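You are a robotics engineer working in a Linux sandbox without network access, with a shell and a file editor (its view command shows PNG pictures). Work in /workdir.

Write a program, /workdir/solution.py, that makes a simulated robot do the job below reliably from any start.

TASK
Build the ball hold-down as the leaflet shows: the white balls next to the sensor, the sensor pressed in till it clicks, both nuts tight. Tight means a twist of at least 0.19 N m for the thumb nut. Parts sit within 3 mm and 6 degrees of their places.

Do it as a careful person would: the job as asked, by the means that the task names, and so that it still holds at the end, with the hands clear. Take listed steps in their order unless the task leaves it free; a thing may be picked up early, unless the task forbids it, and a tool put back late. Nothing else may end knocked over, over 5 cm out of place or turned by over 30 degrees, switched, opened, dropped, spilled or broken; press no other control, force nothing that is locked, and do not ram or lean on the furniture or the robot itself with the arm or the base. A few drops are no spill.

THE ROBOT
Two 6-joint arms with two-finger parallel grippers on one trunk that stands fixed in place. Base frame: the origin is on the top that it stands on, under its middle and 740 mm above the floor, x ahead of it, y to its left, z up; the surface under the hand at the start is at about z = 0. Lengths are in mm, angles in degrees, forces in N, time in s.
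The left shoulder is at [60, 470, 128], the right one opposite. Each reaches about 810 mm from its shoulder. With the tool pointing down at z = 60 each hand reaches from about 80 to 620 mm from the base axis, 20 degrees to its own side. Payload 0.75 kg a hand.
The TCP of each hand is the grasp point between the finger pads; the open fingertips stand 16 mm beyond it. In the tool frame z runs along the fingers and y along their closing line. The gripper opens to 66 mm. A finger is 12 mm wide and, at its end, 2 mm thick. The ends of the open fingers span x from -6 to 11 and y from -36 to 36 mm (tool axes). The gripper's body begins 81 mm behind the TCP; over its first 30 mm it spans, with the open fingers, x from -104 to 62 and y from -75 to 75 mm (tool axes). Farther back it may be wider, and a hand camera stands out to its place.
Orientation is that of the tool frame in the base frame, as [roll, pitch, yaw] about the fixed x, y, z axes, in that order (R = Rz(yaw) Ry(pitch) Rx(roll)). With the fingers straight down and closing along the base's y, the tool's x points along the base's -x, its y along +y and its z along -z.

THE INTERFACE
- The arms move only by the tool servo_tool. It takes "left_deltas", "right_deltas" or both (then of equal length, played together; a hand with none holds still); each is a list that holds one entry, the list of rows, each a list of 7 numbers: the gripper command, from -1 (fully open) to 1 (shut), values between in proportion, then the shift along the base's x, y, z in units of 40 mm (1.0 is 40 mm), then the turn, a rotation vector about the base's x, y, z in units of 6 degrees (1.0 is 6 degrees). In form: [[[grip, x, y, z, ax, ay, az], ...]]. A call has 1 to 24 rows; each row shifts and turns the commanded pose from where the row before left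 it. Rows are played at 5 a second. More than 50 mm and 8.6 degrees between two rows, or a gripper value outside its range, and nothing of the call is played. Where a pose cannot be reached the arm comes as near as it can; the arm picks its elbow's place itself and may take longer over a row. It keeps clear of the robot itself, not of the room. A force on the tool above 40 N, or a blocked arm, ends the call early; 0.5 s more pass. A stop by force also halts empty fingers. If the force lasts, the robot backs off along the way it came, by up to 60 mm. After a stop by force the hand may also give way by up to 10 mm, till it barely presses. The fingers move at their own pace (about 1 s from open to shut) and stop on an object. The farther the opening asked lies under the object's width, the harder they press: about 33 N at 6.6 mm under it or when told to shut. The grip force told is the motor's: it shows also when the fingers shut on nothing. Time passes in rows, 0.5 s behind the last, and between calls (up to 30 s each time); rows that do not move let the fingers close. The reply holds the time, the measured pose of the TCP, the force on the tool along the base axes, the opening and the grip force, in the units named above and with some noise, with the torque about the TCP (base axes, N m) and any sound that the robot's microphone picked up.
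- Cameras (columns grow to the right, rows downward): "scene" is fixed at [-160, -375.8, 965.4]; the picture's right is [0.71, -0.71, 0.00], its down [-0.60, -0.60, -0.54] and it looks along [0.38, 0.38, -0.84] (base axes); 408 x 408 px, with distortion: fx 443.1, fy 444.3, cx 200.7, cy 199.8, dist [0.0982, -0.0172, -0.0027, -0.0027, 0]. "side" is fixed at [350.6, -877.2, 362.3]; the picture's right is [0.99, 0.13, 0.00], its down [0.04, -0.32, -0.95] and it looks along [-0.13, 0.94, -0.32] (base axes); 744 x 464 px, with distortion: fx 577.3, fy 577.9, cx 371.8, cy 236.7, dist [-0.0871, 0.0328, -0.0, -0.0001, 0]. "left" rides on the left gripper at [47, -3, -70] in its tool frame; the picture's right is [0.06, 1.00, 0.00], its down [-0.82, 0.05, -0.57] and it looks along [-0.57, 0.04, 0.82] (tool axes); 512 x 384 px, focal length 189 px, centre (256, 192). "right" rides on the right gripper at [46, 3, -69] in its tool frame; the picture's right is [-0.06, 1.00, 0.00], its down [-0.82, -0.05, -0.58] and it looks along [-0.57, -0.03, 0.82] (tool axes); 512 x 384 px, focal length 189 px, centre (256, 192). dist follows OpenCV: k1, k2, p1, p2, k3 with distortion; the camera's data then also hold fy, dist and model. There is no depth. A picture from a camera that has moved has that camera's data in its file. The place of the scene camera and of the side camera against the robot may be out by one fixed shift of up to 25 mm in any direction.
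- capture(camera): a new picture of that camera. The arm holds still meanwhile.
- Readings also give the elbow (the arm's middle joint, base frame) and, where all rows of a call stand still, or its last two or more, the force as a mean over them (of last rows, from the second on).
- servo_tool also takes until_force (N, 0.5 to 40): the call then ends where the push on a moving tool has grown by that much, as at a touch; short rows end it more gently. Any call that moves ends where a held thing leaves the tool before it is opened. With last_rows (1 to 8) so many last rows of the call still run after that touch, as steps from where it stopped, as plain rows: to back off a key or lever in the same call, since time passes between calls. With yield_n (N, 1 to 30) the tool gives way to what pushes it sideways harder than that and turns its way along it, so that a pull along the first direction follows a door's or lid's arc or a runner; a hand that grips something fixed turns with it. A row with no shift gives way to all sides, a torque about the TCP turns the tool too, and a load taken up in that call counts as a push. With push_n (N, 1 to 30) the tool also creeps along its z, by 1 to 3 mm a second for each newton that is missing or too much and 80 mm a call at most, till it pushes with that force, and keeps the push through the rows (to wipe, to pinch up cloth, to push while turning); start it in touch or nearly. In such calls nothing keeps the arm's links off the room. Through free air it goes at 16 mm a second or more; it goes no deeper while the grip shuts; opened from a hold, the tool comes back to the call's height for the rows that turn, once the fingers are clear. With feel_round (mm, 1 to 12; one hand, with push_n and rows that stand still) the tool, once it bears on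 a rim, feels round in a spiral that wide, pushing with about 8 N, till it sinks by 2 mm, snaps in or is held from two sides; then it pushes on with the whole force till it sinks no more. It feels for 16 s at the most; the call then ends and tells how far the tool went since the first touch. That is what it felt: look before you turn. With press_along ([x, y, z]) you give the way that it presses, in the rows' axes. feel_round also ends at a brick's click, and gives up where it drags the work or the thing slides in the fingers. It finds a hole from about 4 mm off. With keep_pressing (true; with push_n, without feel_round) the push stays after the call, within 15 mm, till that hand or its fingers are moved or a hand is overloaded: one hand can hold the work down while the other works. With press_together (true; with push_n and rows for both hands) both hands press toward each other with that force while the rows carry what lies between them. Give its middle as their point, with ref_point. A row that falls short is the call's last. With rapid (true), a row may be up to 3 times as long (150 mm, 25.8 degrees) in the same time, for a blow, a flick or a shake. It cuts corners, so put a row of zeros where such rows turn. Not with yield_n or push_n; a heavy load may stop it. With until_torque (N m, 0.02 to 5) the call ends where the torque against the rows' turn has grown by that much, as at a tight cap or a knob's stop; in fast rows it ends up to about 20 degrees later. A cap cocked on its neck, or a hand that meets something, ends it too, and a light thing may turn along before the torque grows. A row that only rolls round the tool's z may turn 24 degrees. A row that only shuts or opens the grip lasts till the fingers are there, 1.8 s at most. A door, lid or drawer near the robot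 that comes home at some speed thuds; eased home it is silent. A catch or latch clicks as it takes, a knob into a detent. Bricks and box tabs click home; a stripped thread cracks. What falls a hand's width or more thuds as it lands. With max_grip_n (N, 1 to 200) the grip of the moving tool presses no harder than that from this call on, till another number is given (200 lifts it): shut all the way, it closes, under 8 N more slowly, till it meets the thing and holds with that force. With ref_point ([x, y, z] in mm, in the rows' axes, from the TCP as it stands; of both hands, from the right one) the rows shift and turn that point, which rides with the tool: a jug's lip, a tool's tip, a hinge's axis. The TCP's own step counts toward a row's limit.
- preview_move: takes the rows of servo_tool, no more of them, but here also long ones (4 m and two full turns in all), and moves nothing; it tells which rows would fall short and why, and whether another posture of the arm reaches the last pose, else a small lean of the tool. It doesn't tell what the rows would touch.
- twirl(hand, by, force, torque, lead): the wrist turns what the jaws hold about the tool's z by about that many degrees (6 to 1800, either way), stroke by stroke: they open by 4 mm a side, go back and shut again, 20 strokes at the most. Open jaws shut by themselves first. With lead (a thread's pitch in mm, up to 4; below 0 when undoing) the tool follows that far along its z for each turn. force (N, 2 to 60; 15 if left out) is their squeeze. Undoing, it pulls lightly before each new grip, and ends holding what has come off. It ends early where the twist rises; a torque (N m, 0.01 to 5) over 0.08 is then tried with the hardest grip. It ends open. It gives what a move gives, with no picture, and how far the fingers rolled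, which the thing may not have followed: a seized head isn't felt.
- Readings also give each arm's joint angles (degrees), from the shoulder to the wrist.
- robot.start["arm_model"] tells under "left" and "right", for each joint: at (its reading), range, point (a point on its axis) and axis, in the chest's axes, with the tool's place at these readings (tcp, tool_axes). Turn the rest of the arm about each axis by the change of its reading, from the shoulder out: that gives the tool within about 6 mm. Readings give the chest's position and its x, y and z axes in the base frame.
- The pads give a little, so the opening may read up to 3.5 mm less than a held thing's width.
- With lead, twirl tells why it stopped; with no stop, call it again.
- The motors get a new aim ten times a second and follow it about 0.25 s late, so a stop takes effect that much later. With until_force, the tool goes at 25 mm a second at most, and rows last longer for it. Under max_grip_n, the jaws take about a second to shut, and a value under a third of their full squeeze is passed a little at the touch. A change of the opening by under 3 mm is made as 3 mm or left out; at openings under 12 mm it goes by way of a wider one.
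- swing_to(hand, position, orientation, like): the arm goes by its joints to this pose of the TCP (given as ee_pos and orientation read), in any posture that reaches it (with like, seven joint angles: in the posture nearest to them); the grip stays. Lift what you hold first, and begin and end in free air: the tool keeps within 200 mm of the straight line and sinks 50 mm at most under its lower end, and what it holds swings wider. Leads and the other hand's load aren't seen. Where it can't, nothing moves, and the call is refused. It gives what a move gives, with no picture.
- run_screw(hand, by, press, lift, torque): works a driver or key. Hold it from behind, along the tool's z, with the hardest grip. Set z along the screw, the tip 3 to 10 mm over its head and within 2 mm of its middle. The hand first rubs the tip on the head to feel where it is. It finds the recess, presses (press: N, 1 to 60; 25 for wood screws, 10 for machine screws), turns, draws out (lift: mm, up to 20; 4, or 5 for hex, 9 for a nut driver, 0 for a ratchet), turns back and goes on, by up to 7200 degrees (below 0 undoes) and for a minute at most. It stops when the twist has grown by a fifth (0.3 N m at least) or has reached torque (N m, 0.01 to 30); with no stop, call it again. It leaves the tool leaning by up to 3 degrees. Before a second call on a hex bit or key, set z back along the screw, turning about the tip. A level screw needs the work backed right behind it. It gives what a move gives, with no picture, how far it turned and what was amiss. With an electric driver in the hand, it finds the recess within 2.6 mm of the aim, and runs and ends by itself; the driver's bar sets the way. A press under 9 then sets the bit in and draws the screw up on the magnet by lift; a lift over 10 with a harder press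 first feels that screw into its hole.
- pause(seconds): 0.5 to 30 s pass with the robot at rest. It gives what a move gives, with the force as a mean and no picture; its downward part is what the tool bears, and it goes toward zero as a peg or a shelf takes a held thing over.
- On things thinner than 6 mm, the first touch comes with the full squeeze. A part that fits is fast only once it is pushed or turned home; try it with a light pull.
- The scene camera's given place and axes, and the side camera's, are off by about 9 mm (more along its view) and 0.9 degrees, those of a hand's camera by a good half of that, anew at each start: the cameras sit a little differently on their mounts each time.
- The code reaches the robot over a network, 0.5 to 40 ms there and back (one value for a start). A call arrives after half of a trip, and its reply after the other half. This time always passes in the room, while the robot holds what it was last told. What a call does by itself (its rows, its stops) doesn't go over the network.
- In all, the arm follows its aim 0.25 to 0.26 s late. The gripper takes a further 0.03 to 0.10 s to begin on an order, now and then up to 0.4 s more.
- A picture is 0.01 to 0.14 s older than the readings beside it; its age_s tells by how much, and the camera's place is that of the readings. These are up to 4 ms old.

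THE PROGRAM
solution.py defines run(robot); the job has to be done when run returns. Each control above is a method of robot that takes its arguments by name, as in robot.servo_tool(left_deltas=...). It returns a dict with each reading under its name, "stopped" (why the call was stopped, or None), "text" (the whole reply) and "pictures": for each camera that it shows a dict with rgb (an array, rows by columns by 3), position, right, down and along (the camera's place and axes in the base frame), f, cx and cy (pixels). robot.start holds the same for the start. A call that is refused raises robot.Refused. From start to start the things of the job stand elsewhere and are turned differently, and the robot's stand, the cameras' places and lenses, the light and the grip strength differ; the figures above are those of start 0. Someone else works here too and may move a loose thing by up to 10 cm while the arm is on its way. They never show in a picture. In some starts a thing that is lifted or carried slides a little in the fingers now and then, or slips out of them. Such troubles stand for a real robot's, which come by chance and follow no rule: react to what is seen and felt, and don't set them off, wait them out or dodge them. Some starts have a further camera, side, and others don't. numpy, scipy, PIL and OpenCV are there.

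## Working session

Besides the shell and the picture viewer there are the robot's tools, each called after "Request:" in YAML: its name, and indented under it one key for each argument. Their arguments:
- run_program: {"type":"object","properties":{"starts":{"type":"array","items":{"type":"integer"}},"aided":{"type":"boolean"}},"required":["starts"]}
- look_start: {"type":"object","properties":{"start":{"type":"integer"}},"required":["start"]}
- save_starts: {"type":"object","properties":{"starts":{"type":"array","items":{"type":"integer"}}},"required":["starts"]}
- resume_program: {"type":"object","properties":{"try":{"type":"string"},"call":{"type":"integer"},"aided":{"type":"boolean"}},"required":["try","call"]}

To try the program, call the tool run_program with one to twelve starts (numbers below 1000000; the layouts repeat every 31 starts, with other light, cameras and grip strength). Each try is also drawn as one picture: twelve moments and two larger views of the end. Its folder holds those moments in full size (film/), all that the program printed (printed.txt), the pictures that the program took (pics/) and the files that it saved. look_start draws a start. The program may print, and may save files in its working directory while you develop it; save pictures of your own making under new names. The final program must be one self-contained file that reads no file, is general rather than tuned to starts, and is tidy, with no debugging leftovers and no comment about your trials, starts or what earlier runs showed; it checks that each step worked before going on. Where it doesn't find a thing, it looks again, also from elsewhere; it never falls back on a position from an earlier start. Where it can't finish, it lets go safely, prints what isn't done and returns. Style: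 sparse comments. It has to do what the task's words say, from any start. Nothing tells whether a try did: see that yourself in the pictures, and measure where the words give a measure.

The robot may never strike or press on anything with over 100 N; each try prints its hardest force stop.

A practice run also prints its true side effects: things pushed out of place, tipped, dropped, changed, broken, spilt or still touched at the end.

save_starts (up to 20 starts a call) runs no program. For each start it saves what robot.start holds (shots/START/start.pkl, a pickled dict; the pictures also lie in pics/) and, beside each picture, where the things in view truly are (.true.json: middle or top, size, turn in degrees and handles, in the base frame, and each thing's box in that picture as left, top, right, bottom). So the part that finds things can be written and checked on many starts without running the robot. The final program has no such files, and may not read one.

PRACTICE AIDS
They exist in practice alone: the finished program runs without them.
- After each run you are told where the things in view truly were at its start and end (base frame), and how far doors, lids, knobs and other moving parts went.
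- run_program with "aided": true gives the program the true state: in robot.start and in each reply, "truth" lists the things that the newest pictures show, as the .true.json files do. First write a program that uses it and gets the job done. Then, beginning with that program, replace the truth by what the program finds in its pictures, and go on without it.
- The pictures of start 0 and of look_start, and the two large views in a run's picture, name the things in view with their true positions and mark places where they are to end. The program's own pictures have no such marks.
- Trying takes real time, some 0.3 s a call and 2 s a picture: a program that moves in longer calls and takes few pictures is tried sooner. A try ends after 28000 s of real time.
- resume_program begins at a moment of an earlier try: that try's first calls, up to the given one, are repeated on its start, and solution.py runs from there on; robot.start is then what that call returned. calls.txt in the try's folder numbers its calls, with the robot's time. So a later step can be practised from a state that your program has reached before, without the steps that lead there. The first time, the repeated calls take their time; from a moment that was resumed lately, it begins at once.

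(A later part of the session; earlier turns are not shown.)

```bash
cd /workdir; cat src/m7_job.py
```

```text
# ---------------------------------------------------------------- building the parts in

PLACES = {"cup": HOLES + 5 * UP, "steel": HOLES[:4] - 3 * UP, "white": HOLES[4:] - 3 * UP,
          "sensor": [SOCKET + 10 * UP], "cover": [29 * UP], "nut": STUDS + 32 * UP}
BALL_DROP = 20.
STUD_MOUTH = 36.5


class Fitter(Hands):
    """Takes the held part from above its place into it."""
    sensor_clicked = False

    def take_aim(self, plan, R, height):
        """Looks at the carrier and the held part from just above the goal. Gives the carrier as seen."""
        for lift in (height, height + 45):
            plan.arm.reach(self.room.carrier.world(plan.goal.place) - R @ self.held.p + lift * UP, R, 4.)
            view = plan.arm.capture()
            self.check_hold()
            carrier = self.room.follow_carrier(view, self.held)
            if carrier:
                if self.held.kind not in BALLS:
                    self.inspect_hold(view)
                return carrier
        raise Trouble("the carrier is not where it was")

    def tip_in(self, arm, R, foot, mouth, depth):
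        """Tips the held part so that one edge of its foot dips into a hole, slides it to the wall and rights it."""
        high = np.cross(R[:, 1], UP)
        high *= np.sign(high @ (mouth - arm.shoulder))
        tipped = exp_rot(np.cross(high, UP) * 8 * DEG) @ R
        start = mouth + 2.5 * high
        arm.reach(start + 6 * UP - tipped @ foot, tipped, 2.5)
        arm.aim(foot, start, 1.)
        path = [arm.meant]
        for p, axes, pace in ((start - 3 * UP, tipped, 3.), (mouth - 2.5 * high - 6 * UP, tipped, 3.),
                              (mouth - 9 * UP, R, 4.), (mouth - (depth + 2) * UP, R, 4.)):
            path += list(arm.paced(arm.straight(path[-1], p - axes @ foot, axes), pace))
        arm.follow(path[1:], touching=True)
        log("in", arm.point(foot) - mouth)  #dev
        return (mouth - arm.point(foot))[2] > .5 * depth

    def work_down(self, arm, R, foot, mouth, depth, circles=0):
        """Lowers the held part from the mouth by about depth. Where it is held up, it circles under a light push."""
        arm.reach(mouth + 3.5 * UP - R @ foot, R, 1.5)
        arm.aim(foot, mouth, .6)
        sunk, stalls = (mouth - arm.point(foot))[2], 0
        p, R = arm.fk(arm.meant)
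        mouth_meant = p + R @ foot + sunk * UP
        trail = [arm.point(foot) - mouth]  #dev
        while sunk < depth - 2.5 and stalls < circles + 2:
            level = mouth_meant - min(max(sunk, -1) + (7 if stalls == 1 else 5), depth + 4) * UP
            path = list(arm.paced(arm.straight(arm.meant, level - R @ foot, R), 3.))
            for a in np.arange(1, 17) * np.pi / 8 if stalls > 1 else []:
                radius = 1.6 * stalls * min(1, a, 6.4 - a)
                turned = turn(2, .4 * DEG * radius * np.sin(2 * a)) @ R
                path.append(arm.ik(level + radius * turn(2, a)[:, 0] - turned @ foot, turned))
            arm.follow(path, touching=True)
            self.check_hold()
            before, sunk = max(sunk, -1), (mouth - arm.point(foot))[2]
            stalls = stalls + 1 if sunk < before + 1.5 else 0
            trail.append(arm.point(foot) - mouth)  #dev
        log("down", self.held.kind, *np.array(trail) @ R * [1, 1, -1])  #dev
        return sunk >= depth - 4.5

    def fit_cup(self, plan, R):
        for _ in range(4):
            mouth = self.take_aim(plan, R, 26.).world(at(plan.goal.place, 0))
            if self.tip_in(plan.arm, self.righted(R), self.held.world([0, 0, -17]), mouth, 12.):
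                return self.let_go()
        raise Trouble("the cup does not go in")

    def fit_ball(self, plan, R):
        """Lowers the ball until the cup's rim centres it, and lets it slip from the fingers."""
        arm = plan.arm
        over = self.take_aim(plan, R, BALL_DROP + 18).world(plan.goal.place + BALL_DROP * UP)
        arm.reach(over + 4 * UP - R @ self.held.p, R, 2.)
        arm.aim(self.held.p, over, 1.)
        p, R = arm.fk(arm.meant)
        arm.line(p + (over - arm.point(self.held.p) - 2 * UP)[2] * UP, R, 3., touching=True)
        self.check_hold()
        log("drop", arm.point(self.held.p) - over)  #dev
        self.let_go(4.)

    def fit_sensor(self, plan, R):
        arm = plan.arm
        arm.clicked = False
        for _ in range(5):
            mouth = self.take_aim(plan, R, 28.).world(SOCKET)
            if self.work_down(arm, self.righted(R), self.held.world([0, 0, -28]), mouth, 14., 2):
                for push in (15, 22):
                    if not arm.clicked:
                        arm.press(push)
                        log("pressed", push, arm.point(self.held.world([0, 0, -28])) - mouth, arm.clicked)  #dev
                self.sensor_clicked = arm.clicked
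                return self.let_go(7., plan.goal.hover)
        raise Trouble("the sensor does not go in")

    def click_sensor_home(self):
        """Presses on the sensor's top with shut fingers, unless it has clicked already."""
        tips = seat_for("sensor", 0.) + TIPS_BELOW["sensor"] * UP
        for push in (20, 26, 30):
            if self.sensor_clicked:
                return
            top = self.room.carrier.world(SOCKET + 20 * UP)
            stances = {arm: self.stance(arm, top + 4 * UP, fan(YAWS, 0.), tips, 0., ("fitted",), 30.) for arm in self.arms}
            arm = min(self.arms, key=lambda arm: stances[arm][0])
            cost, R = stances[arm]
            if not np.isfinite(cost):
                break
            arm.opening, arm.clicked = OPEN, False
            carrier = self.room.follow_carrier(self.look_from(arm, arm.ik(top + 30 * UP - R @ tips, R)))
            top = carrier.world(SOCKET + 20 * UP) if carrier else top
            arm.grip(4.)
            arm.reach(top + 8 * UP - R @ tips, R)
            arm.aim(tips, top)
            arm.line(top - R @ tips, R, 4., touching=True)
            arm.press(push)
            log("pushed", push, arm.point(tips) - top, arm.clicked)  #dev
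            self.sensor_clicked = arm.clicked
            self.lift(arm, HOVER)
        if not self.sensor_clicked:
            print("not done: the sensor was not heard to click")

    def fit_cover(self, plan, R):
        for _ in range(5):
            carrier = self.take_aim(plan, R, 32.)
            yaw = Frame(carrier.p, carrier.yaw).facing(Thing("cover", None, R @ self.held.R).yaw).yaw
            R = turn(2, yaw) @ self.held.R.T
            if self.work_down(plan.arm, R, self.held.world([0, 0, -15]), carrier.world(STUD_MOUTH * UP), 20.5, 2):
                return self.let_go(12., plan.goal.hover)
        raise Trouble("the cover does not go onto the studs")

    def fit_nut(self, plan, R):
        for probe in ((0, 0), (0, 0), (1.3, 0), (-1.3, 0), (0, 1.3), (0, -1.3)):
            mouth = self.take_aim(plan, R, 18.).world(at(plan.goal.place, STUD_MOUTH)) + R @ at(probe, 0)
            if self.work_down(plan.arm, self.righted(R), self.held.world([0, 0, -7]), mouth, 10.5):
                return self.let_go(12., plan.goal.hover)
        raise Trouble("the nut does not go onto the stud")


# ---------------------------------------------------------------- the nuts

ON_AXIS, ON_PADS = np.array([0., 0., 13.]), np.array([2.5, 0., 12.5])
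NUT_OPENING = 36.
SEATED_NUT, LOOSE_NUT = PLATE_TOP + 26, PLATE_TOP + 32.5
ROLL_FRICTION = .04
SNUG, TIGHT, AMPLY_TIGHT = .09, .205, .26


class Screwer(Fitter):
    """Turns a nut down stroke by stroke with the wrist. Twists are in N m."""

    def above(self, arm, p, roll):
        return np.r_[arm.ik(p + ON_AXIS, attitude(0.))[:5], roll]

    def sweep(self, arm, p):
        """The first and the last roll of the longest stroke that this arm has room for round a nut at p."""
        rolls = np.arange(-150, 151, 10) * DEG
        poses = np.array([self.above(arm, p, roll) for roll in rolls])
        clear = self.room.clearance(arm, poses, gripper_cloud(NUT_OPENING), ("plate", "studs", "fitted")) > 5
        clear &= arm.allowed(poses) & arm.allowed(self.above(arm, p + 24 * UP, 0.))
        runs = [run for run in np.split(rolls, np.flatnonzero(np.diff(clear)) + 1) if clear[rolls == run[0]]]
        run = max(runs, key=len, default=[0.])
        return run[0], run[-1]

    def grasp_nut(self, arm, nut, seat):
        """Centres the open fingers on a nut on its stud and shuts them. Keeps the nut's place up to date."""
        for _ in range(3):
            view = arm.capture()
            self.room.follow_carrier(view)
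            seen, fit = fit_standing(view, nut, (12, 8, 5, 3, 2, 1.5), 2.5)
            if fit.support < .45:
                raise Trouble("the nut is not seen on its stud")
            nut.p = view.ground(view.project(seen.p), np.clip(.6 * nut.p[2] + .4 * seen.p[2], SEATED_NUT, LOOSE_NUT))
            R = arm.fk(self.above(arm, nut.p, arm.meant[5]))[1]
            error = arm.point(seat) - nut.p
            if norm(error[:2]) > 3 or abs(error[2]) > 1.7 or arm.pose()[1][2, 2] > -np.cos(1.6 * DEG):
                arm.reach(nut.p - R @ seat, R, 1.7, 12.)
            if norm(error) < 8 and abs(arm.point(seat) - nut.p)[2] < 3:
                break
        arm.aim(seat, nut.p)
        arm.grip(0.)
        if not arm.holds("nut"):
            raise Trouble("the fingers miss the nut")

    def run_down(self, arm, last):
        """Turns the nut until the stroke ends. Tells whether it went freely all the way."""
        start, width = arm.pose()[0], arm.width
        for roll in np.linspace(arm.meant[5], last, 2 + int((last - arm.meant[5]) / (76 * DEG)))[1:]:
            free = arm.roll(roll, 8., holding=True, until_torque=.07)
            if not free or arm.twist > SNUG + ROLL_FRICTION or width - arm.width > 1 or norm(arm.pose()[0] - start) > 5.5:
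                return False
        return True

    def draw_up(self, arm):
        """Turns the nut on in small steps, until the fingers have slipped over a ridge. Gives the twist that it took."""
        twists, best, start = [0.], 0., arm.pose()[0]
        while len(twists) < (13 if best > SNUG else 6) and norm(arm.pose()[0] - start) < 4 and arm.holds("nut"):
            arm.roll(arm.meant[5] + 3 * DEG, holding=True)
            twists.append(arm.twist - ROLL_FRICTION)
            best = max(best, np.mean(twists[-2:]))
            if best > TIGHT and np.mean(twists[-2:]) < best - .07:
                break
        log("twists", *("%.2f" % t for t in twists[1:]), "best %.3f" % best, truths("nut"))  #dev
        return best

    def make_tight(self, arm, nut, roll):
        """Draws the nut up with fresh grips. Gives the greatest twist that it took."""
        best = 0.
        for count in range(6):
            arm.roll(roll + 7 * count * DEG)
            self.grasp_nut(arm, nut, ON_PADS)
            best = max(best, self.draw_up(arm))
            arm.grip(NUT_OPENING)
            if best < SNUG or best > AMPLY_TIGHT or (best > TIGHT and count >= 2):
                break
        return best

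    def screw_down(self, part):
        """Gives the twist that the nut took in the end."""
        nut = part.placed(self.room.carrier)
        sweeps = {arm: self.sweep(arm, at(nut.p, SEATED_NUT)) for arm in self.arms}
        arm = max(self.arms, key=lambda arm: np.ptp(sweeps[arm]) - norm(nut.p - arm.shoulder) / 300)
        first, last = sweeps[arm]
        if last - first < 75 * DEG:
            raise Trouble("there is no room to turn the nut")
        arm.opening = NUT_OPENING
        self.travel(arm, self.above(arm, nut.p + 24 * UP, first))
        nut = part.placed(self.room.carrier) if self.room.follow_carrier(arm.capture()) else nut
        for _ in range(4 + int(20 * np.pi / (last - first))):
            self.grasp_nut(arm, nut, ON_AXIS)
            free = self.run_down(arm, last)
            log("stroke", arm.name, "%.0f..%.0f z %.1f" % (first / DEG, arm.q[5] / DEG, nut.p[2]), arm.point(ON_AXIS) - nut.p, "T %.2f" % arm.twist, arm.width, truths("carrier"))  #dev
            nut.p[2] -= (arm.q[5] - first) / (2 * np.pi)
            part.p[2] = nut.p[2] - PLATE_TOP
            arm.grip(NUT_OPENING)
            twist = 0. if free else self.make_tight(arm, nut, np.clip(arm.meant[5] - 30 * DEG, first, last - 72 * DEG))
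            if twist > SNUG:
                self.lift(arm, HOVER)
                if nut.p[2] > SEATED_NUT + 3.5:
                    raise Trouble("the nut sticks above its seat")
                return twist
            arm.roll(first)
        raise Trouble("the nut does not come down to its seat")


# ---------------------------------------------------------------- the job

class Job(Screwer):
    def vacant(self, kind):
        taken = [thing.p for thing in self.room.fitted if thing.kind == kind]
        return [place for place in PLACES[kind] if all(norm((p - place)[:2]) > 1 for p in taken)]

    def lacking(self, kind):
        return sum(thing.kind == kind for thing in self.room.things) < len(self.vacant(kind))

    def confirm(self, view, kind, place):
        """Counts a part as built in if the picture shows it in its place."""
        part = Thing(kind, np.array(place), np.eye(3))
        self.room.fitted.append(part)
        carrier = self.room.follow_carrier(view)
        if not (carrier and sits_there(view, Thing(kind, carrier.world(place), carrier.R))):
            self.room.fitted.remove(part)
        return part in self.room.fitted

    def take_stock(self, kind, near, roll):
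        """Finds the carrier and the parts of this kind again, beginning near a point."""
        self.room.update(self.overlook(at(near, 0), 240., roll))
        view = self.find_carrier_again()
        for place in self.vacant(kind):
            self.confirm(view, kind, place)
        self.room.update(view)
        for spot in sorted(SEARCH_SPOTS, key=lambda spot: norm(spot - near)):
            if self.lacking(kind):
                self.room.update(self.overlook(spot, 240., roll))

    def goals(self, kind):
        wishes = {"cup": dict(ignore=("plate",)),
                  "sensor": dict(ignore=("plate",), hover=33., tilts=(0, 10, 20, -12)),
                  "cover": dict(ignore=("plate", "fitted"), hover=35., yaws=self.room.carrier.yaw + BOTH_WAYS),
                  "nut": dict(ignore=("plate", "studs"), hover=24., tilts=(0, 10, 20, -12, -22))}.get(kind, dict(ignore=("plate", "fitted")))
        rise = BALL_DROP * UP * (kind in BALLS)
        return [Goal(self.room.carrier.world(place + rise), place=place, **wishes) for place in self.vacant(kind)]

    def fill(self, kind):
        """Builds in all parts of a kind."""
        install = {"cup": self.fit_cup, "sensor": self.fit_sensor, "cover": self.fit_cover,
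                   "nut": self.fit_nut}.get(kind, self.fit_ball)
        upset, rolls = self.lacking(kind), [0., 1.3, -1.3]
        for _ in range(len(PLACES[kind]) + 10):
            try:
                if upset:
                    near = self.busy.pose()[0]
                    self.empty_hand()
                    self.take_stock(kind, near, rolls[0])
                if self.vacant(kind):
                    plan = self.fetch(kind, self.goals(kind))
                    mark("fetched", kind=kind, arm=plan.arm.name, place=plan.goal.place, state=dump_state(self))  #dev
                    install(plan, self.carry(plan))
                    if not self.confirm(plan.arm.capture(), kind, plan.goal.place):
                        raise Trouble("the %s is not seen in its place" % NAMES[kind])
                if not self.vacant(kind):
                    return
                upset = False
            except Trouble as trouble:
                print(trouble)
                log("TROUBLE", trouble, self.busy.name, self.busy.pose()[0], self.busy.width, self.busy.reply["stopped"])  #dev
                mark("trouble", text=str(trouble), state=dump_state(self))  #dev
                upset, rolls = True, rolls[isinstance(trouble, DeadEnd):]
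                if not rolls:
                    break
        raise Trouble("gave up on the %s" % NAMES[kind])

    def tighten(self, nut):
        for _ in range(4):
            try:
                if self.screw_down(nut) > TIGHT:
                    return True
            except Trouble as trouble:
                print(trouble)
                log("TROUBLE", trouble, self.busy.name, self.busy.pose()[0], self.busy.width, self.busy.reply["stopped"])  #dev
                self.busy.grip(NUT_OPENING)
                self.lift(self.busy, HOVER)
                self.find_carrier_again()
        return False

    def tighten_nuts(self):
        if not all([self.tighten(thing) for thing in self.room.fitted[::-1] if thing.kind == "nut"]):
            raise Trouble("a nut did not take the full twist")

    def steps(self):
        return [("finding the carrier", self.set_up),
                ("the cups", partial(self.fill, "cup")),
                ("the steel balls", partial(self.fill, "steel")),
                ("the white balls", partial(self.fill, "white")),
                ("the sensor", partial(self.fill, "sensor")),
                ("pressing the sensor home", self.click_sensor_home),
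                ("the cover", partial(self.fill, "cover")),
                ("the nuts", partial(self.fill, "nut")),
                ("tightening the nuts", self.tighten_nuts)]

    def stand_clear(self):
        self.empty_hand()
        for arm in sorted(self.arms, key=lambda arm: arm is not self.busy):
            self.travel(arm, self.home(arm))


def run(robot):
    job = Job(robot)
    steps = job.steps()
    try:
        while steps:
            steps[0][1]()
            mark("state", kind=steps[0][0], state=dump_state(job))  #dev
            log(steps[0][0], truths("carrier"))  #dev
            steps.pop(0)
    except (Trouble, robot.Refused) as trouble:
        print(trouble)
    try:
        job.stand_clear()
    except (Trouble, robot.Refused) as trouble:
        print("not done: standing clear,", trouble)
    print("not done: " + ", ".join(name for name, _ in steps) if steps else "all steps gone through")
```

```bash
cd /workdir; cat src/m6_handle.py; cat src/m5_setup.py
```

```text
# ---------------------------------------------------------------- picking up and putting down

YAWS = np.arange(-180, 180, 10) * DEG
BOTH_WAYS = np.array([0, np.pi])
SIDES = np.array([0, -10, 10, -20, 20]) * DEG
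HOVER = 50.
TIPS_BELOW = {"cup": 5.5, "steel": 6., "white": 6., "nut": 3., "sensor": 5., "cover": 8.}


@dataclass
class Goal:
    """Where a part's origin is to go, and the yaws that it may have there."""
    p: np.ndarray
    ignore: tuple
    yaws: np.ndarray = None
    tilts: tuple = (0, 10, 20, 30, -12, -22, -32)
    lying: bool = False
    place: np.ndarray = None
    hover: float = HOVER


@dataclass
class Plan:
    cost: float
    arm: Arm = None
    thing: Thing = None
    goal: Goal = None
    seat: np.ndarray = None
    pick: np.ndarray = None
    places: np.ndarray = None


def seat_for(kind, tilt):
    """Where in the tool's frame a part's origin is gripped."""
    lean = np.sin(tilt)
    return np.array([2.5 + 4 * lean, 0, FINGERTIP - (TIPS_BELOW[kind] - (5.5 - 4 * abs(lean)) * abs(lean)) / np.cos(tilt)])


def fan(yaws, tilts, sides=0.):
    return attitude(*lattice(*map(np.atleast_1d, (yaws, tilts, sides))).T)


def styles(thing, goal):
    """Ways to carry a part to a goal: its seat in the hand, the attitudes for picking, those for placing."""
    kind = thing.kind
    if kind in BALLS:
        tilts = np.array([0, 15, 30, 42, -15]) * DEG
        yield seat_for(kind, 0.), fan(YAWS[::2], tilts), fan(YAWS[::2], tilts)
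    elif thing.upright:
        for tilt in np.array(goal.tilts) * DEG:
            picks = thing.yaw + BOTH_WAYS if kind == "cover" else YAWS
            yield seat_for(kind, tilt), fan(picks, tilt), fan(YAWS if goal.yaws is None else goal.yaws, tilt)
    elif goal.lying:
        for way, tilt in lattice(BOTH_WAYS, np.array([0, 20, -20]) * DEG):
            yield seat_for(kind, tilt), fan(thing.yaw + way, tilt, SIDES), fan(goal.yaws + way, tilt)
    else:
        for way, tilt in [(0, t * DEG) for t in (40, 45, 50, 55)] + [(np.pi, -t * DEG) for t in (45, 40, 35)]:
            yield seat_for(kind, 0.), fan(thing.yaw + way, tilt, SIDES), fan(YAWS, tilt - np.sign(tilt) * np.pi / 2)


class Hands(Bench):
    """Carries parts about. held is the part in the busy arm's hand, with its pose in the tool's frame."""
    held = plan = None

    def stance(self, arm, p, attitudes, seat, opening, ignore, hover=HOVER):
        """The cost and the attitude of the best way to have the seat at p."""
        heights = np.array([0, 12, hover])[:, None, None] * UP
        q = arm.ik(p - attitudes @ seat + heights, np.broadcast_to(attitudes, (3,) + attitudes.shape))
        possible = arm.allowed(q).all(0)
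        if not possible.any():
            return np.inf, None
        q, attitudes = q[:, possible], attitudes[possible]
        clear = self.room.clearance(arm, q, gripper_cloud(opening), ignore).min(0)
        tilt = np.arccos(np.clip(-attitudes[:, 2, 2], -1, 1)) / DEG
        stretch = np.maximum(50 - (q[1, :, 2] - arm.crank) / DEG, 0)
        cost = .15 * tilt + 30 / np.maximum(clear, .1) + .4 * stretch + 2 * abs(q[0, :, 3]) + .6 * abs(q[0, :, 5]) ** 2
        cost[clear < 1] = np.inf
        return cost.min(), attitudes[cost.argmin()] if np.isfinite(cost.min()) else None

    def pick_stance(self, arm, thing, attitudes, seat):
        ignore = (thing, "table", "tray") if thing.kind in BALLS and thing.p[2] > 18 else (thing, "table")
        return self.stance(arm, thing.p, attitudes, seat, WIDTH[thing.kind] + 13, ignore)

    def place_stance(self, arm, kind, goal, attitudes, seat):
        return self.stance(arm, goal.p, attitudes, seat, WIDTH[kind] + 7, goal.ignore, goal.hover)

    def best_plan(self, things, goals, arms=None):
        best, known = Plan(np.inf), {}
        for arm, thing in product(arms or self.arms, things):
            for i, goal in enumerate(goals):
                for j, (seat, picks, places) in enumerate(styles(thing, goal)):
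                    key = arm, i, j, thing.upright, thing.kind == "cover" and thing
                    if key not in known:
                        known[key] = self.place_stance(arm, thing.kind, goal, places, seat)[0]
                    cost = known[key] + 2 * (arm is not self.busy) + 3 * (thing.trust < 2)
                    if cost < best.cost:
                        key = arm, thing, j
                        if key not in known:
                            known[key] = self.pick_stance(arm, thing, picks, seat)
                        if cost + known[key][0] < best.cost:
                            best = Plan(cost + known[key][0], arm, thing, goal, seat, known[key][1], places)
        return best

    def check_hold(self):
        if not self.busy.holds(self.held.kind):
            raise Trouble("the %s is not in the hand" % NAMES[self.held.kind])

    def inspect_hold(self, view):
        """Measures how the part sits between the fingers."""
        p, R = view.tool
        held = Thing(self.held.kind, p + R @ self.held.p, R @ self.held.R)
        end_on = held.kind == "cup" and (view.C - held.p) @ held.R[:, 2] > np.cos(21 * DEG) * norm(view.C - held.p)
        thing, fit = fit_thing(view, held, lambda x: (held.p + R @ x[:3], exp_rot(R @ x[3:]) @ held.R),
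                               [2.5, 1, 1.5, .004, .004 if end_on else .08, .01], (10, 6, 3, 2, 1.5))
        mark("hand", x=fit.x, support=fit.support, held=vars(self.held))  #dev
        if fit.support > .5:
            self.held = Thing(held.kind, (thing.p - p) @ R, R.T @ thing.R)
        if thing.R[2, 2] < np.cos(18 * DEG):
            raise Trouble("the %s has turned between the fingers" % NAMES[held.kind])
        if held.kind == "nut" and self.held.p[2] > FINGERTIP + 1:
            raise Trouble("the nut hangs by its edge")

    def righted(self, R):
        """The attitude near R in which the held part stands straight."""
        return exp_rot(R[:, 1] * (np.cross((R @ self.held.R)[:, 2], UP) @ R[:, 1])) @ R

    def sight(self, arm, q, thing):
        """A close picture of a loose part, and the part as that shows it."""
        expected = thing.p
        view = self.look_from(arm, q)
        self.room.update(view)
        close, fit = fit_standing(view, thing, (8, 5, 3, 2, 1.5), 4.)
        mark("close", kind=thing.kind, upright=thing.upright, p=close.p, was=thing.p, support=fit.support)  #dev
        if fit.support > .5 and looks_like(view, close) and norm((close.p - expected)[:2]) < 20:
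            return view, close
        if norm(thing.p - expected) < 5:
            self.room.forget(thing)
        raise Trouble("the %s is not where it was seen" % NAMES[thing.kind])

    def pinpoint(self, arm, q, thing):
        """Measures a part from q. A ball, on the table or the tray, takes two pictures to tell which."""
        rolled = [q + np.eye(6)[5] * angle for angle in (-1.1, 1.1) if thing.kind in BALLS]
        rolled = [r for r in rolled if arm.allowed(r) and self.room.clearance(arm, r, gripper_cloud(OPEN)) > 12]
        sights = [self.sight(arm, pose, thing) for pose in sorted(rolled, key=lambda r: abs(r[5] - arm.q[5]))[:1] + [q]]

        def doubt(z):
            spots = [view.ground(view.project(close.p), z) for view, close in sights]
            return norm(spots[0] - spots[-1]) + .2 * abs(z - sights[-1][1].p[2])

        low = HEIGHT[thing.kind] if thing.upright else LYING_HEIGHT
        view, close = sights[-1]
        mark("level", kind=thing.kind, doubts=[doubt(low), doubt(ON_TRAY)], count=len(sights))  #dev
        level = min(low, ON_TRAY if thing.kind in BALLS else low + TRAY_TOP, key=doubt)
        thing.p, thing.R = view.ground(view.project(close.p), level), close.R

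    def pick(self, plan):
        """Looks at the part from above, then takes it. Gives False if what it sees calls for a new plan."""
        arm, thing, R, name = plan.arm, plan.thing, plan.pick, NAMES[plan.thing.kind]
        arm.opening, planned = OPEN, replace(thing)
        self.pinpoint(arm, arm.ik(thing.p - R @ plan.seat + HOVER * UP, R), thing)
        turned = wrap(thing.yaw - planned.yaw)
        turned = wrap(2 * turned) / 2 if thing.kind == "cover" else turned * (not thing.upright)
        R = turn(2, turned) @ R
        if abs(turned) > 25 * DEG or thing.upright != planned.upright or self.pick_stance(arm, thing, R[None], plan.seat)[1] is None:
            return False
        p = thing.p - R @ plan.seat
        arm.opening = WIDTH[thing.kind] + 13
        arm.reach(p + (thing.posts()[0][2] - thing.p[2] + 12) * UP, R, 3.)
        if not arm.reach(p, R, 1.8):
            raise Trouble("the fingers did not get down to the %s" % name)
        there, axes = arm.pose()
        arm.grip(0.)
        if not arm.holds(thing.kind):
            arm.grip(WIDTH[thing.kind] + 13)
            raise Trouble("the fingers missed the %s" % name)
        self.room.forget(thing)
        self.held, self.plan = Thing(thing.kind, (thing.p - there) @ axes * [1, 0, 1], axes.T @ thing.R), plan
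        arm.line(p + HOVER * UP, R)
        self.check_hold()
        return True

    def carry(self, plan):
        """Brings the held part over its goal, and gives the tool's attitude for it."""
        arm, held = plan.arm, self.held
        cost, R = self.place_stance(arm, held.kind, plan.goal, plan.places, held.p)
        if not np.isfinite(cost):
            raise Trouble("there is no room to put the %s down" % NAMES[held.kind])
        self.travel(arm, arm.ik(plan.goal.p - R @ held.p + plan.goal.hover * UP, R), held.world(BULK[held.kind]))
        self.check_hold()
        return R

    def let_go(self, spare=7., lift=HOVER):
        self.busy.grip(max(self.busy.width, WIDTH[self.held.kind]) + spare)
        self.held = None
        self.lift(self.busy, lift)

    def set_down(self, plan):
        arm, R = plan.arm, self.carry(plan)
        if not plan.goal.lying and self.held.kind not in BALLS:
            R = self.righted(R)
        p = plan.goal.p - R @ self.held.p
        arm.reach(p + 9 * UP, R, 3.)
        arm.line(p - 4 * UP, R, 5., touching=True)
        thing = Thing(self.held.kind, plan.goal.p, R @ self.held.R, trust=2)
        thing.R = turn(2, thing.yaw) @ (LYING if plan.goal.lying else np.eye(3))
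        self.let_go(14.)
        self.room.things.append(thing)

    def empty_hand(self):
        """Raises the busy hand, and stands what it still holds on a free spot of the table."""
        arm, plan = self.busy, self.plan
        self.lift(arm, max(0., 100 - arm.pose()[0][2]))
        if self.held:
            arm.grip(0.)
        if self.held and arm.holds(self.held.kind):
            kind = self.held.kind
            for spot in self.free_spots(kind, arm.pose()[0]):
                goal = Goal(at(spot, LYING_HEIGHT) if plan.goal.lying else spot, ("table",), lying=plan.goal.lying)
                if np.isfinite(self.place_stance(arm, kind, goal, plan.places, self.held.p)[0]):
                    return self.set_down(replace(plan, goal=goal))
            raise Trouble("there is no free spot for the %s" % NAMES[kind])
        self.held = None
        arm.grip(OPEN)

    def free_spots(self, kind, near, ignore=None):
        """Places with room for a part, the roomiest and nearest first."""
        X = lattice(np.arange(110, 471, 30), np.arange(-420, 421, 30), [HEIGHT[kind]])
        room = self.room.distance(X[:, None] * [1, 1, 0] + 8 * UP, (ignore, "table"))
        wanted = 120 if kind == "cover" else 42
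        cost = norm(X - near) / 60 + 300 / np.maximum(room - wanted + 12, 1)
        return X[room > wanted][np.argsort(cost[room > wanted])]

    def staging(self, thing, goals):
        """A plan that puts a part down where, or turned so that, it can be taken to one of the goals."""
        best = Plan(np.inf)
        spots = self.free_spots(thing.kind, (thing.p + 2 * goals[0].p) / 3 if thing.upright else thing.p, thing)
        for count, spot in enumerate(spots[:60]):
            for yaw in YAWS[18::3] if thing.kind == "cover" else [0.]:
                first = self.best_plan([thing], [Goal(spot, ("table",), yaw + BOTH_WAYS if thing.kind == "cover" else None)])
                if first.cost < best.cost:
                    first.cost += self.best_plan([Thing(thing.kind, spot, turn(2, yaw), trust=2)], goals).cost
                    best = min(best, first, key=lambda plan: plan.cost)
            if best.arm and count >= 5:
                break
        if not best.arm and not thing.upright:
            for spot in spots[:8]:
                yaws = self.arms[int(spot[1] < 0)].bearing(spot) + np.array([-115, 115]) * DEG
                plan = self.best_plan([thing], [Goal(at(spot, LYING_HEIGHT), ("table",), yaws, lying=True)])
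                best = min(best, plan, key=lambda plan: plan.cost)
        return best

    def fetch(self, kind, goals):
        """Ends with a part of this kind in a hand that can take it to one of the goals. Gives that plan."""
        for _ in range(6):
            things = [thing for thing in self.room.things if thing.kind == kind]
            if not things:
                raise DeadEnd("no %s is in sight" % NAMES[kind])
            plan = self.best_plan([thing for thing in things if thing.upright], goals)
            if plan.arm:
                if self.pick(plan):
                    return plan
                continue
            plan = min((self.staging(thing, goals) for thing in things), key=lambda plan: plan.cost)
            if not plan.arm:
                for thing in things:
                    self.room.update(self.overlook(thing.p, 180.))
                break
            log("relay", kind, plan.arm.name, plan.thing.p, plan.goal.p, plan.goal.lying)  #dev
            if self.pick(plan):
                self.set_down(plan)
        raise DeadEnd("the %s cannot be brought to its place" % NAMES[kind])

# ---------------------------------------------------------------- getting to know the place

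SEARCH_SPOTS = lattice([80, 240, 400, 560], np.linspace(-475, 475, 6), [0])


class Bench:
    """The two arms and what they have seen."""

    def __init__(self, robot):
        self.arms = [Arm(robot, "left"), Arm(robot, "right")]
        self.room = Room()
        self.busy = None

    def home(self, arm):
        p = np.array([270., 450 * arm.side, 260.])
        return arm.ik(p, attitude(-arm.side * np.pi / 2))

    def travel(self, arm, goal, load=None):
        if self.busy not in (None, arm):
            self.travel(self.busy, self.home(self.busy))
        self.busy = arm
        cloud = gripper_cloud(arm.opening)
        cloud = cloud if load is None else np.vstack([cloud, load])
        for _ in range(3):
            if arm.follow(arm.paced(self.room.route(arm, goal, cloud))):
                return
            if load is not None:
                break
        raise Trouble("the %s arm was stopped on its way" % arm.name)

    def lift(self, arm, height):
        p, R = arm.pose()
        for share in (1., .6, .3):
            if arm.allowed(arm.ik(p + share * height * UP, R)):
                return arm.line(p + share * height * UP, R)

    def look_from(self, arm, q):
        self.travel(arm, q)
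        return arm.capture()

    def survey(self, arm, x):
        views = []
        for y in (450, 310, 170, 40):
            q = arm.ik(np.array([x, y * arm.side, 260.]), attitude(-arm.side * np.pi / 2))
            if arm.allowed(q):
                views.append(self.look_from(arm, q))
        return views

    def viewpoints(self, arm, target, distances):
        """Joint angles with which the hand's camera has the target in plain view."""
        yaw, tilt, side, distance = lattice(np.arange(-90, 91, 30), [-15, 5, 25], [-18, 0, 18], distances).T
        R = attitude(arm.bearing(target) + yaw * DEG, tilt * DEG, side * DEG)
        offset = arm.mount[0] + distance[:, None] * [-.12, 0, 1]
        q = arm.ik(target - np.einsum("nij,nj->ni", R, offset), R)
        q = q[arm.allowed(q)]
        return q[self.room.clearance(arm, q, gripper_cloud(OPEN)) > 45] if len(q) else q

    def varied_views(self, arm, target, count):
        q, chosen = self.viewpoints(arm, target, [200, 290]), []
        while len(chosen) < min(count, len(q)):
            spread = norm((q[:, None] - np.array(chosen or [q.mean(0)])) * [1, 2, 1.5, 1.5, 1.5, .6])
            chosen.append(q[spread.min(1).argmax()])
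        return [self.look_from(arm, q) for q in sorted(chosen, key=lambda q: q[5] * arm.side)]

    def overlook(self, target, distance, roll=0.):
        """A picture of the target from as straight above as may be; failing that, from where the hand is."""
        choices = []
        for arm in self.arms:
            for q in self.viewpoints(arm, target, [distance]):
                tilt = np.arccos(-arm.fk(q)[1][2, 2])
                choices.append((tilt + .15 * abs(q[5] - roll) + .25 * (arm is not self.busy), arm, q))
        if not choices:
            return self.busy.capture()
        _, arm, q = min(choices, key=lambda choice: choice[0])
        arm.opening = OPEN
        return self.look_from(arm, q)

    def find_carrier_again(self):
        """Gives a picture of the carrier from above."""
        for distance, roll in ((220., 0.), (220., .5), (290., 1.), (290., -1.), (220., -.5)):
            before = self.room.carrier.origin
            view = self.overlook(before, distance, roll)
            if self.room.follow_carrier(view, reach=160.) and norm(self.room.carrier.origin - before) < 20:
                return view
        raise Trouble("the carrier is not in sight")

    def get_bearings(self, x):
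        """Looks over the table and calibrates both arms on the carrier. Gives the pictures, if they agree."""
        left, right = self.arms
        self.travel(left, self.home(left))
        views = self.survey(right, x) + self.survey(left, x)
        score, carrier = max(map(spot_plate, views), key=lambda found: found[0])
        if score < .1:
            return None
        self.room.carrier = carrier
        foot = max(self.room.leaflet.origin[0], carrier.world(rectangle(106, 53))[:, 0].max() + 20)
        self.room.leaflet = Frame(np.array([foot, 0., 0.]))
        for arm in self.arms:
            views += self.varied_views(arm, carrier.origin, 7)
        frames = [spot_plate(view)[1] for view in views]
        sightings = [frame and plate_sighting(view, frame.facing(carrier.yaw)) for view, frame in zip(views, frames)]
        sightings = [sighting for sighting in sightings if sighting]
        if min(sum(sighting[0].arm is arm for sighting in sightings) for arm in self.arms) < 3:
            return None
        corrections, self.room.carrier, misfit = calibrate(self.arms, sightings, carrier)
        log("cal", len(misfit), np.percentile(misfit, [50, 85, 100]))  #dev
        if np.percentile(misfit, 85) > 3:
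            return None
        for arm, correction in zip(self.arms, corrections):
            arm.recalibrate(correction)
        return views

    def set_up(self):
        views = self.get_bearings(270.) or self.get_bearings(230.) or self.get_bearings(290.)
        if not views:
            raise Trouble("the carrier is not seen well enough")
        for view in views:
            view.place()
        self.room.carrier = toward_bracket(self.room.carrier, views)
        self.room.leaflet = spot_leaflet(views, self.room.carrier) or self.room.leaflet
        for view in views:
            self.room.follow_tray(view)
        for view in views:
            self.room.update(view)
```

```bash
cd /workdir; cat src/m1_arm.py; cat src/dev.py; cat build.sh
```

```text
"""Builds the ball hold-down: cups, steel balls, white balls, sensor, cover, nuts.

Lengths are in mm and angles in radians. Both arms are first calibrated on the
carrier; after that, every pose is a true pose in the base frame.
"""
from dataclasses import dataclass, replace
from functools import lru_cache, partial
from itertools import product

import cv2
import numpy as np
from scipy.ndimage import map_coordinates
from scipy.optimize import least_squares
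from scipy.spatial.transform import Rotation

DEG = np.pi / 180
UP = np.array([0., 0., 1.])


class Trouble(Exception):
    """A step did not work out."""


class DeadEnd(Trouble):
    """Nothing could even be tried."""


# ---------------------------------------------------------------- geometry

def turn(axis, angle):
    angle = np.asarray(angle, float)
    i, j = (axis + 1) % 3, (axis + 2) % 3
    R = np.zeros(angle.shape + (3, 3))
    R[..., axis, axis] = 1
    R[..., i, i] = R[..., j, j] = np.cos(angle)
    R[..., j, i] = np.sin(angle)
    R[..., i, j] = -R[..., j, i]
    return R


def exp_rot(w):
    return cv2.Rodrigues(np.asarray(w, float))[0]


def log_rot(R):
    return Rotation.from_matrix(R).as_rotvec()


def flip(R):
    return np.swapaxes(R, -1, -2)


def wrap(angle):
    return (angle + np.pi) % (2 * np.pi) - np.pi


def norm(v):
    return np.linalg.norm(v, axis=-1)


def at(xy, z):
    return np.array([xy[0], xy[1], z], float)


def ring(radius, z=0., count=24):
    a = np.arange(count) * 2 * np.pi / count
    return np.c_[radius * np.cos(a), radius * np.sin(a), np.full(count, float(z))]


def lattice(*axes):
    return np.stack(np.meshgrid(*axes, indexing="ij"), -1).reshape(-1, len(axes)).astype(float)


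def attitude(yaw, tilt=0., side=0.):
    """Fingers down, the camera looking along yaw; tilt swings the fingers that way."""
    return turn(2, yaw) @ turn(0, side) @ turn(1, -np.asarray(tilt)) @ np.diag([-1., 1., -1.])


# ---------------------------------------------------------------- arms

FINGERTIP = 16.
OPEN = 66.
FRICTION = np.array([[.27, .19, .52, .13, .1, .33], [0, .48, 0, 0, 0, 0]]) * DEG
SAG = np.array([[0, .2, .7, 0, -.35, 0], [0, .9, 0, 0, 0, 0]]) * DEG
TOOL_IN_WRIST = np.array([[0., 0., 1.], [0., 1., 0.], [-1., 0., 0.]])


class Arm:
    """One arm. q holds the true joint angles (readings plus offsets), command those that the motors
    were given, and meant those that the command stands for, once sag and slack are taken off."""
    lost = clicked = False

    def __init__(self, robot, name):
        self.robot, self.name = robot, name
        model = robot.start["arm_model"][name]
        points = np.array(model["point"], float)
        self.side = np.sign(points[1, 1])
        self.shoulder = points[1] + robot.start["chest position"]
        self.upper = norm(points[3] - points[1])
        self.fore = norm(points[5] - points[3])
        self.hand = norm(np.array(model["tcp"]) - points[5])
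        self.crank = np.arccos((points[3, 2] - points[1, 2]) / self.upper) - model["at"][1] * DEG
        self.limits = np.delete(model["range"], 2, 0) * DEG + [4 * DEG, -4 * DEG]
        self.limits[2] = self.crank + 13 * DEG, 150 * DEG
        self.offset = np.zeros(6)
        self.slack = np.zeros(6)
        self.opening = OPEN
        self.note(robot.start)
        self.meant = self.q
        square = Rotation.from_euler("xyz", np.round(robot.start[name + "_orientation"], -1), degrees=True)
        self.command = self.ik(self.fk(self.q - self.by_load(SAG, self.q))[0], square.as_matrix())

        picture = robot.start["pictures"][name]
        p, R = self.pose()
        self.drawn_mount = np.array([47.3, -2.83 * self.side, -70.]), R.T @ camera_axes(picture)
        self.camera_bias = picture["position"] - p - R @ self.drawn_mount[0]
        self.mount = self.drawn_mount

    def fk(self, q):
        q = np.moveaxis(np.asarray(q, float), -1, 0)
        waist = turn(2, q[0])
        upper = waist @ turn(1, q[1] + self.crank)
        fore = waist @ turn(1, q[1] + q[2] - np.pi / 2)
        hand = fore @ turn(0, q[3]) @ turn(1, q[4]) @ turn(0, q[5])
        p = self.shoulder + self.upper * upper[..., 2] + self.fore * fore[..., 0] + self.hand * hand[..., 0]
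        return p, hand @ TOOL_IN_WRIST

    def ik(self, p, R):
        w = p - self.hand * R[..., 2] - self.shoulder
        waist = np.arctan2(w[..., 1], w[..., 0])
        cosine = (norm(w) ** 2 - self.upper ** 2 - self.fore ** 2) / (2 * self.upper * self.fore)
        bend = np.arccos(np.clip(cosine, -1, 1))
        lean = np.arctan2(norm(w[..., :2]), w[..., 2]) - np.arctan2(
            self.fore * np.sin(bend), self.upper + self.fore * np.cos(bend))
        M = flip(turn(2, waist) @ turn(1, lean + bend - np.pi / 2)) @ R @ TOOL_IN_WRIST.T
        return np.stack([waist, lean - self.crank, bend + self.crank, np.arctan2(M[..., 1, 0], -M[..., 2, 0]),
                         np.arccos(np.clip(M[..., 0, 0], -1, 1)), np.arctan2(M[..., 0, 1], M[..., 0, 2])], -1)

    def allowed(self, q):
        reading = q - self.offset
        inside = ((reading > self.limits[:, 0]) & (reading < self.limits[:, 1])).all(-1)
        return inside & (q[..., 2] > self.crank + 8 * DEG) & (abs(q[..., 3]) < 80 * DEG) & (q[..., 4] > 15 * DEG)

    def pose(self):
        return self.fk(self.q)

    def bearing(self, p):
        return np.arctan2(p[1] - self.shoulder[1], p[0] - self.shoulder[0])

    def note(self, reply):
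        self.reply = reply
        R = Rotation.from_euler("xyz", reply[self.name + "_orientation"], degrees=True).as_matrix()
        self.q = self.ik(np.array(reply[self.name + "_ee_pos"], float), R) + self.offset
        self.width = reply[self.name + "_gripper_width"]
        self.force = np.array(reply[self.name + "_wrist_force"], float)  #dev
        self.clicked |= any(word in str(reply.get("heard")) for word in ("snap", "click"))
        self.twist = -np.array(reply[self.name + "_ft_torque"], float) @ R[:, 2]

    def recalibrate(self, x):
        self.q, self.meant = self.q - self.offset + x[:6], self.meant - self.offset + x[:6]
        self.offset = x[:6].copy()
        self.mount = self.drawn_mount[0] + x[6:9], self.drawn_mount[1] @ exp_rot(x[9:12])

    def by_load(self, table, q):
        load = np.sin(q[..., 1] + self.crank) + .6 * np.sin(q[..., 1] + q[..., 2])
        return table[0] + table[1] * load[..., None]

    def send(self, aims, **options):
        """Plays the steps between the given commanded joint angles. Tells whether they all ran."""
        aims = np.array(aims) - self.by_load(SAG, np.array(aims))
        aims += self.command - aims[0]
        p, R = self.fk(aims)
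        steps = np.c_[np.diff(p, axis=0) / 40, log_rot(R[1:] @ flip(R[:-1])) / (6 * DEG)]
        rows = np.c_[np.full(len(steps), 1 - 2 * self.opening / OPEN), steps].tolist()
        for i in range(0, len(rows), 24):
            self.note(self.robot.servo_tool(**{self.name + "_deltas": [rows[i:i + 24]]}, **options))
            if self.reply["stopped"] or "out of reach" in self.reply["text"]:
                self.rebase()
                return False
        self.command = aims[-1]
        return True

    def rebase(self):
        """After a stop the motors hold the pose that they have; the next free move tells their command."""
        self.meant, self.slack, self.lost = self.q, np.zeros(6), True
        self.command = self.q - self.offset - self.by_load(SAG, self.q)

    def follow(self, path, touching=False, **options):
        """Runs through joint angles, leading each joint by the play that its friction gives it.

        In free air, the next move makes up for most of what this one falls short by.
        """
        resting = (abs(np.array(path) - self.meant) <= .03 * DEG).all(0)
        aims, last, slack = [self.meant + self.slack], self.meant, np.where(resting, 0, self.slack)
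        for q, band in zip(path, self.by_load(FRICTION, np.array(path))):
            moving = abs(q - last) > .03 * DEG
            slack = np.where(moving, np.sign(q - last) * band, slack)
            last = np.where(moving, q, last)
            aims.append(last + slack)
        if not self.send(aims + aims[-1:], **options):
            return False
        self.slack = slack
        self.meant = last if touching else self.q - np.clip(.4 * (self.q - last), -.3 * DEG, .3 * DEG)
        if self.lost and not touching and len(path) > 5:
            self.command, self.lost = self.q - self.offset - self.by_load(SAG, self.q) + slack, False
        return True

    def paced(self, path, pace=36.):
        """Spaces a dense path into rows that start and end gently."""
        p, R = self.fk(path)
        cost = np.maximum(norm(np.diff(p, axis=0)) / pace, norm(log_rot(R[1:] @ flip(R[:-1]))) / (min(6.5, pace / 2) * DEG))
        length = np.r_[0, np.cumsum(cost + 1e-9)]
        count = int(np.ceil(length[-1] + (1 if length[-1] > .5 else 0)))
        speed = np.minimum(1, np.minimum(np.arange(count) + 1, count - np.arange(count)) / 2)
        marks = np.cumsum(speed) / speed.sum() * length[-1]
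        return np.array([np.interp(marks, length, path[:, j]) for j in range(6)]).T

    def straight(self, start, p, R=None):
        p0, R0 = self.fk(start)
        w = np.zeros(3) if R is None else log_rot(R @ R0.T)
        t = np.linspace(0, 1, 16)[:, None]
        path = self.ik(p0 + t * (p - p0), Rotation.from_rotvec(t * w).as_matrix() @ R0)
        path[:, 5] = np.unwrap(path[:, 5])
        return path

    def line(self, p, R=None, pace=25., **options):
        return self.follow(self.paced(self.straight(self.meant, p, R), pace), **options)

    def point(self, local):
        p, R = self.pose()
        return p + R @ local

    def reach(self, p, R, tolerance=2., pace=25.):
        """Goes straight to a pose and corrects what the joints fall short by. Tells whether it got near."""
        free = self.line(p, R, pace)
        for attempt in range(6):
            here = self.pose()[0]
            if not free or norm(here - p) < tolerance + .4 * attempt:
                break
            free = self.follow([self.ik(p, R)]) and (norm(here - p) < 5 or norm(self.pose()[0] - here) > 1)
        return free and norm(self.pose()[0] - p) < tolerance + 3

    def swung(self, q, local, target):
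        """The joint angles with which the wrist alone brings a point of the tool over the target."""
        p, R = self.fk(q + np.vstack([np.zeros(6), np.eye(6)[3:5] * 1e-3]))
        spots = (p + R @ local)[:, :2]
        return q + np.r_[0, 0, 0, np.linalg.solve((spots[1:] - spots[0]).T * 1e3, target[:2] - spots[0]), 0]

    def aim(self, local, target, tolerance=.7):
        for _ in range(5):
            if norm((self.point(local) - target)[:2]) < tolerance:
                break
            self.follow([np.r_[self.meant[:3], self.swung(self.q, local, target)[3:5], self.meant[5]]])

    def grip(self, opening, **options):
        self.opening = opening
        self.send([self.q] * 2, **options)

    def holds(self, kind):
        return abs(self.width - WIDTH[kind] + 1.5) < 4

    def roll(self, angle, pace=22., holding=False, **options):
        """Turns the last joint alone. Tells whether it got there."""
        count = int(np.ceil(abs(angle - self.meant[5]) / (pace * DEG) + 1e-6))
        aims = [np.r_[self.meant[:5], roll] for roll in np.linspace(self.meant[5], angle, count + 1)]
        if not self.send([self.meant + self.slack] + aims, **options):
            return False
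        self.meant, self.slack = aims[-1] if holding else np.r_[self.q[:5], angle], np.zeros(6)
        return True

    def press(self, push):
        still = [[1 - 2 * self.opening / OPEN] + [0.] * 6] * 6
        self.note(self.robot.servo_tool(**{self.name + "_deltas": [still]}, push_n=push, press_along=[0, 0, -1]))
        self.rebase()

    def view_of(self, picture):
        R = camera_axes(picture) @ self.drawn_mount[1].T
        reading = self.ik(picture["position"] - self.camera_bias - R @ self.drawn_mount[0], R)
        return View(picture, self, reading)

    def capture(self):
        return self.view_of(self.robot.capture(camera=self.name)["pictures"][self.name])


def camera_axes(picture):
    return Rotation.from_matrix(np.array([picture["right"], picture["down"], picture["along"]]).T).as_matrix()


# ================================================================ dev harness
import pickle as _pk, time as _time, traceback as _tb
np.set_printoptions(suppress=True, linewidth=200, precision=1)
def _pack(r):
    r = dict(r); r.pop('text', None) if len(r.get('text', '')) < 0 else None
    r['pictures'] = {k: {**p, 'rgb': cv2.imencode('.png', p['rgb'])[1]} for k, p in (r.get('pictures') or {}).items()}
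    return r
class Proxy:
    def __init__(s, robot):
        global mark; mark = s.mark
        s._r = robot; s.start = robot.start; s.Refused = robot.Refused; s.log = [('start', {}, _pack(robot.start))]; s.n = globals().get("CALL0", 0); s.truth = robot.start.get('truth')
    def __getattr__(s, name):
        if name.startswith('_'): raise AttributeError(name)
        def call(**k):
            r = getattr(s._r, name)(**k); s.n += 1; s.log.append((name, k, _pack(r)))
            if r.get('truth'): s.truth = r['truth']
            return r
        return call
    def mark(s, tag, **k): s.log.append(('mark', dict(tag=tag, n=s.n, **k), {}))
    def save(s): _pk.dump(s.log, open('log.pkl', 'wb'))
def dump_state(b):
    th = lambda t: dict(vars(t)); fr = lambda f: (f.origin, f.yaw)
    return _pk.loads(_pk.dumps(dict(arms=[{k: v for k, v in vars(a).items() if k not in ('robot', 'reply')} for a in b.arms], busy=b.busy and b.busy.name, held=b.held and th(b.held),
        leaflet=fr(b.room.leaflet), carrier=fr(b.room.carrier), tray=b.room.tray and fr(b.room.tray), brown=b.room.brown, things=[th(t) for t in b.room.things], fitted=[th(t) for t in b.room.fitted])))
def load_state(robot, s):
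    b = Job.__new__(Job); b.arms = []; b.room = Room()
    for d in s['arms']:
        a = Arm.__new__(Arm); vars(a).update(d); a.robot = robot; b.arms.append(a)
    b.busy = {a.name: a for a in b.arms}.get(s['busy']); b.held = s['held'] and Thing(**s['held'])
    b.room.leaflet = Frame(*s['leaflet']); b.room.carrier = Frame(*s['carrier']); b.room.tray = Frame(*s['tray']) if 'brown' in s and s['tray'] else None; b.room.brown = s.get('brown', b.room.brown)
    b.room.things = [Thing(**t) for t in s['things']]; b.room.fitted = [Thing(**t) for t in s['fitted']]
    return b
def short(r): return {k: (np.round(v, 2).tolist() if not isinstance(v, (str, type(None))) else v) for k, v in r.items() if k not in ('pictures', 'truth', 'text') and not any(w in k for w in ('joint', 'elbow', 'chest', 'ee_pos', 'orient'))}
def said(r): return ' | '.join(l for l in r['text'].split('\n') if not l.startswith(('left_', 'right_', 'chest', 'clock')))[:400]
def tr(robot, *names): print('  truth', [(t['name'], t['centre'], t['yaw'], t['tilt']) for t in robot.truth or [] if any(n in t['name'] for n in names)])
def log(*a): print(' ', ROBOT.n, *a, file=open('log.txt', 'a'))
def truths(name): return ' '.join('[%d %d %d y%d t%d]' % (*t['centre'], t['yaw'], t['tilt']) for t in ROBOT.truth or [] if name in t['name'])
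_run = run
def run(robot):
    global ROBOT, Job
    ROBOT = Proxy(robot)
    if 'STATE' in globals():
        job = load_state(ROBOT, STATE); job.sensor_clicked = True; rest = job.steps()[FIRST_STEP:]; job.steps = lambda: rest; Job = lambda robot: job
    try: _run(ROBOT)
    except Exception: _tb.print_exc()
    finally: ROBOT.save()
#!/bin/bash
# usage: build.sh [tail files]; no args = final program (lines ending in #dev are dropped)
cd /workdir/src
if [ $# = 0 ]; then cat m[0-9]_*.py | grep -v '#dev$' > ../solution.py; else cat m[0-9]_*.py dev.py "$@" > ../solution.py; fi
python -m py_compile ../solution.py && wc -l ../solution.py
```

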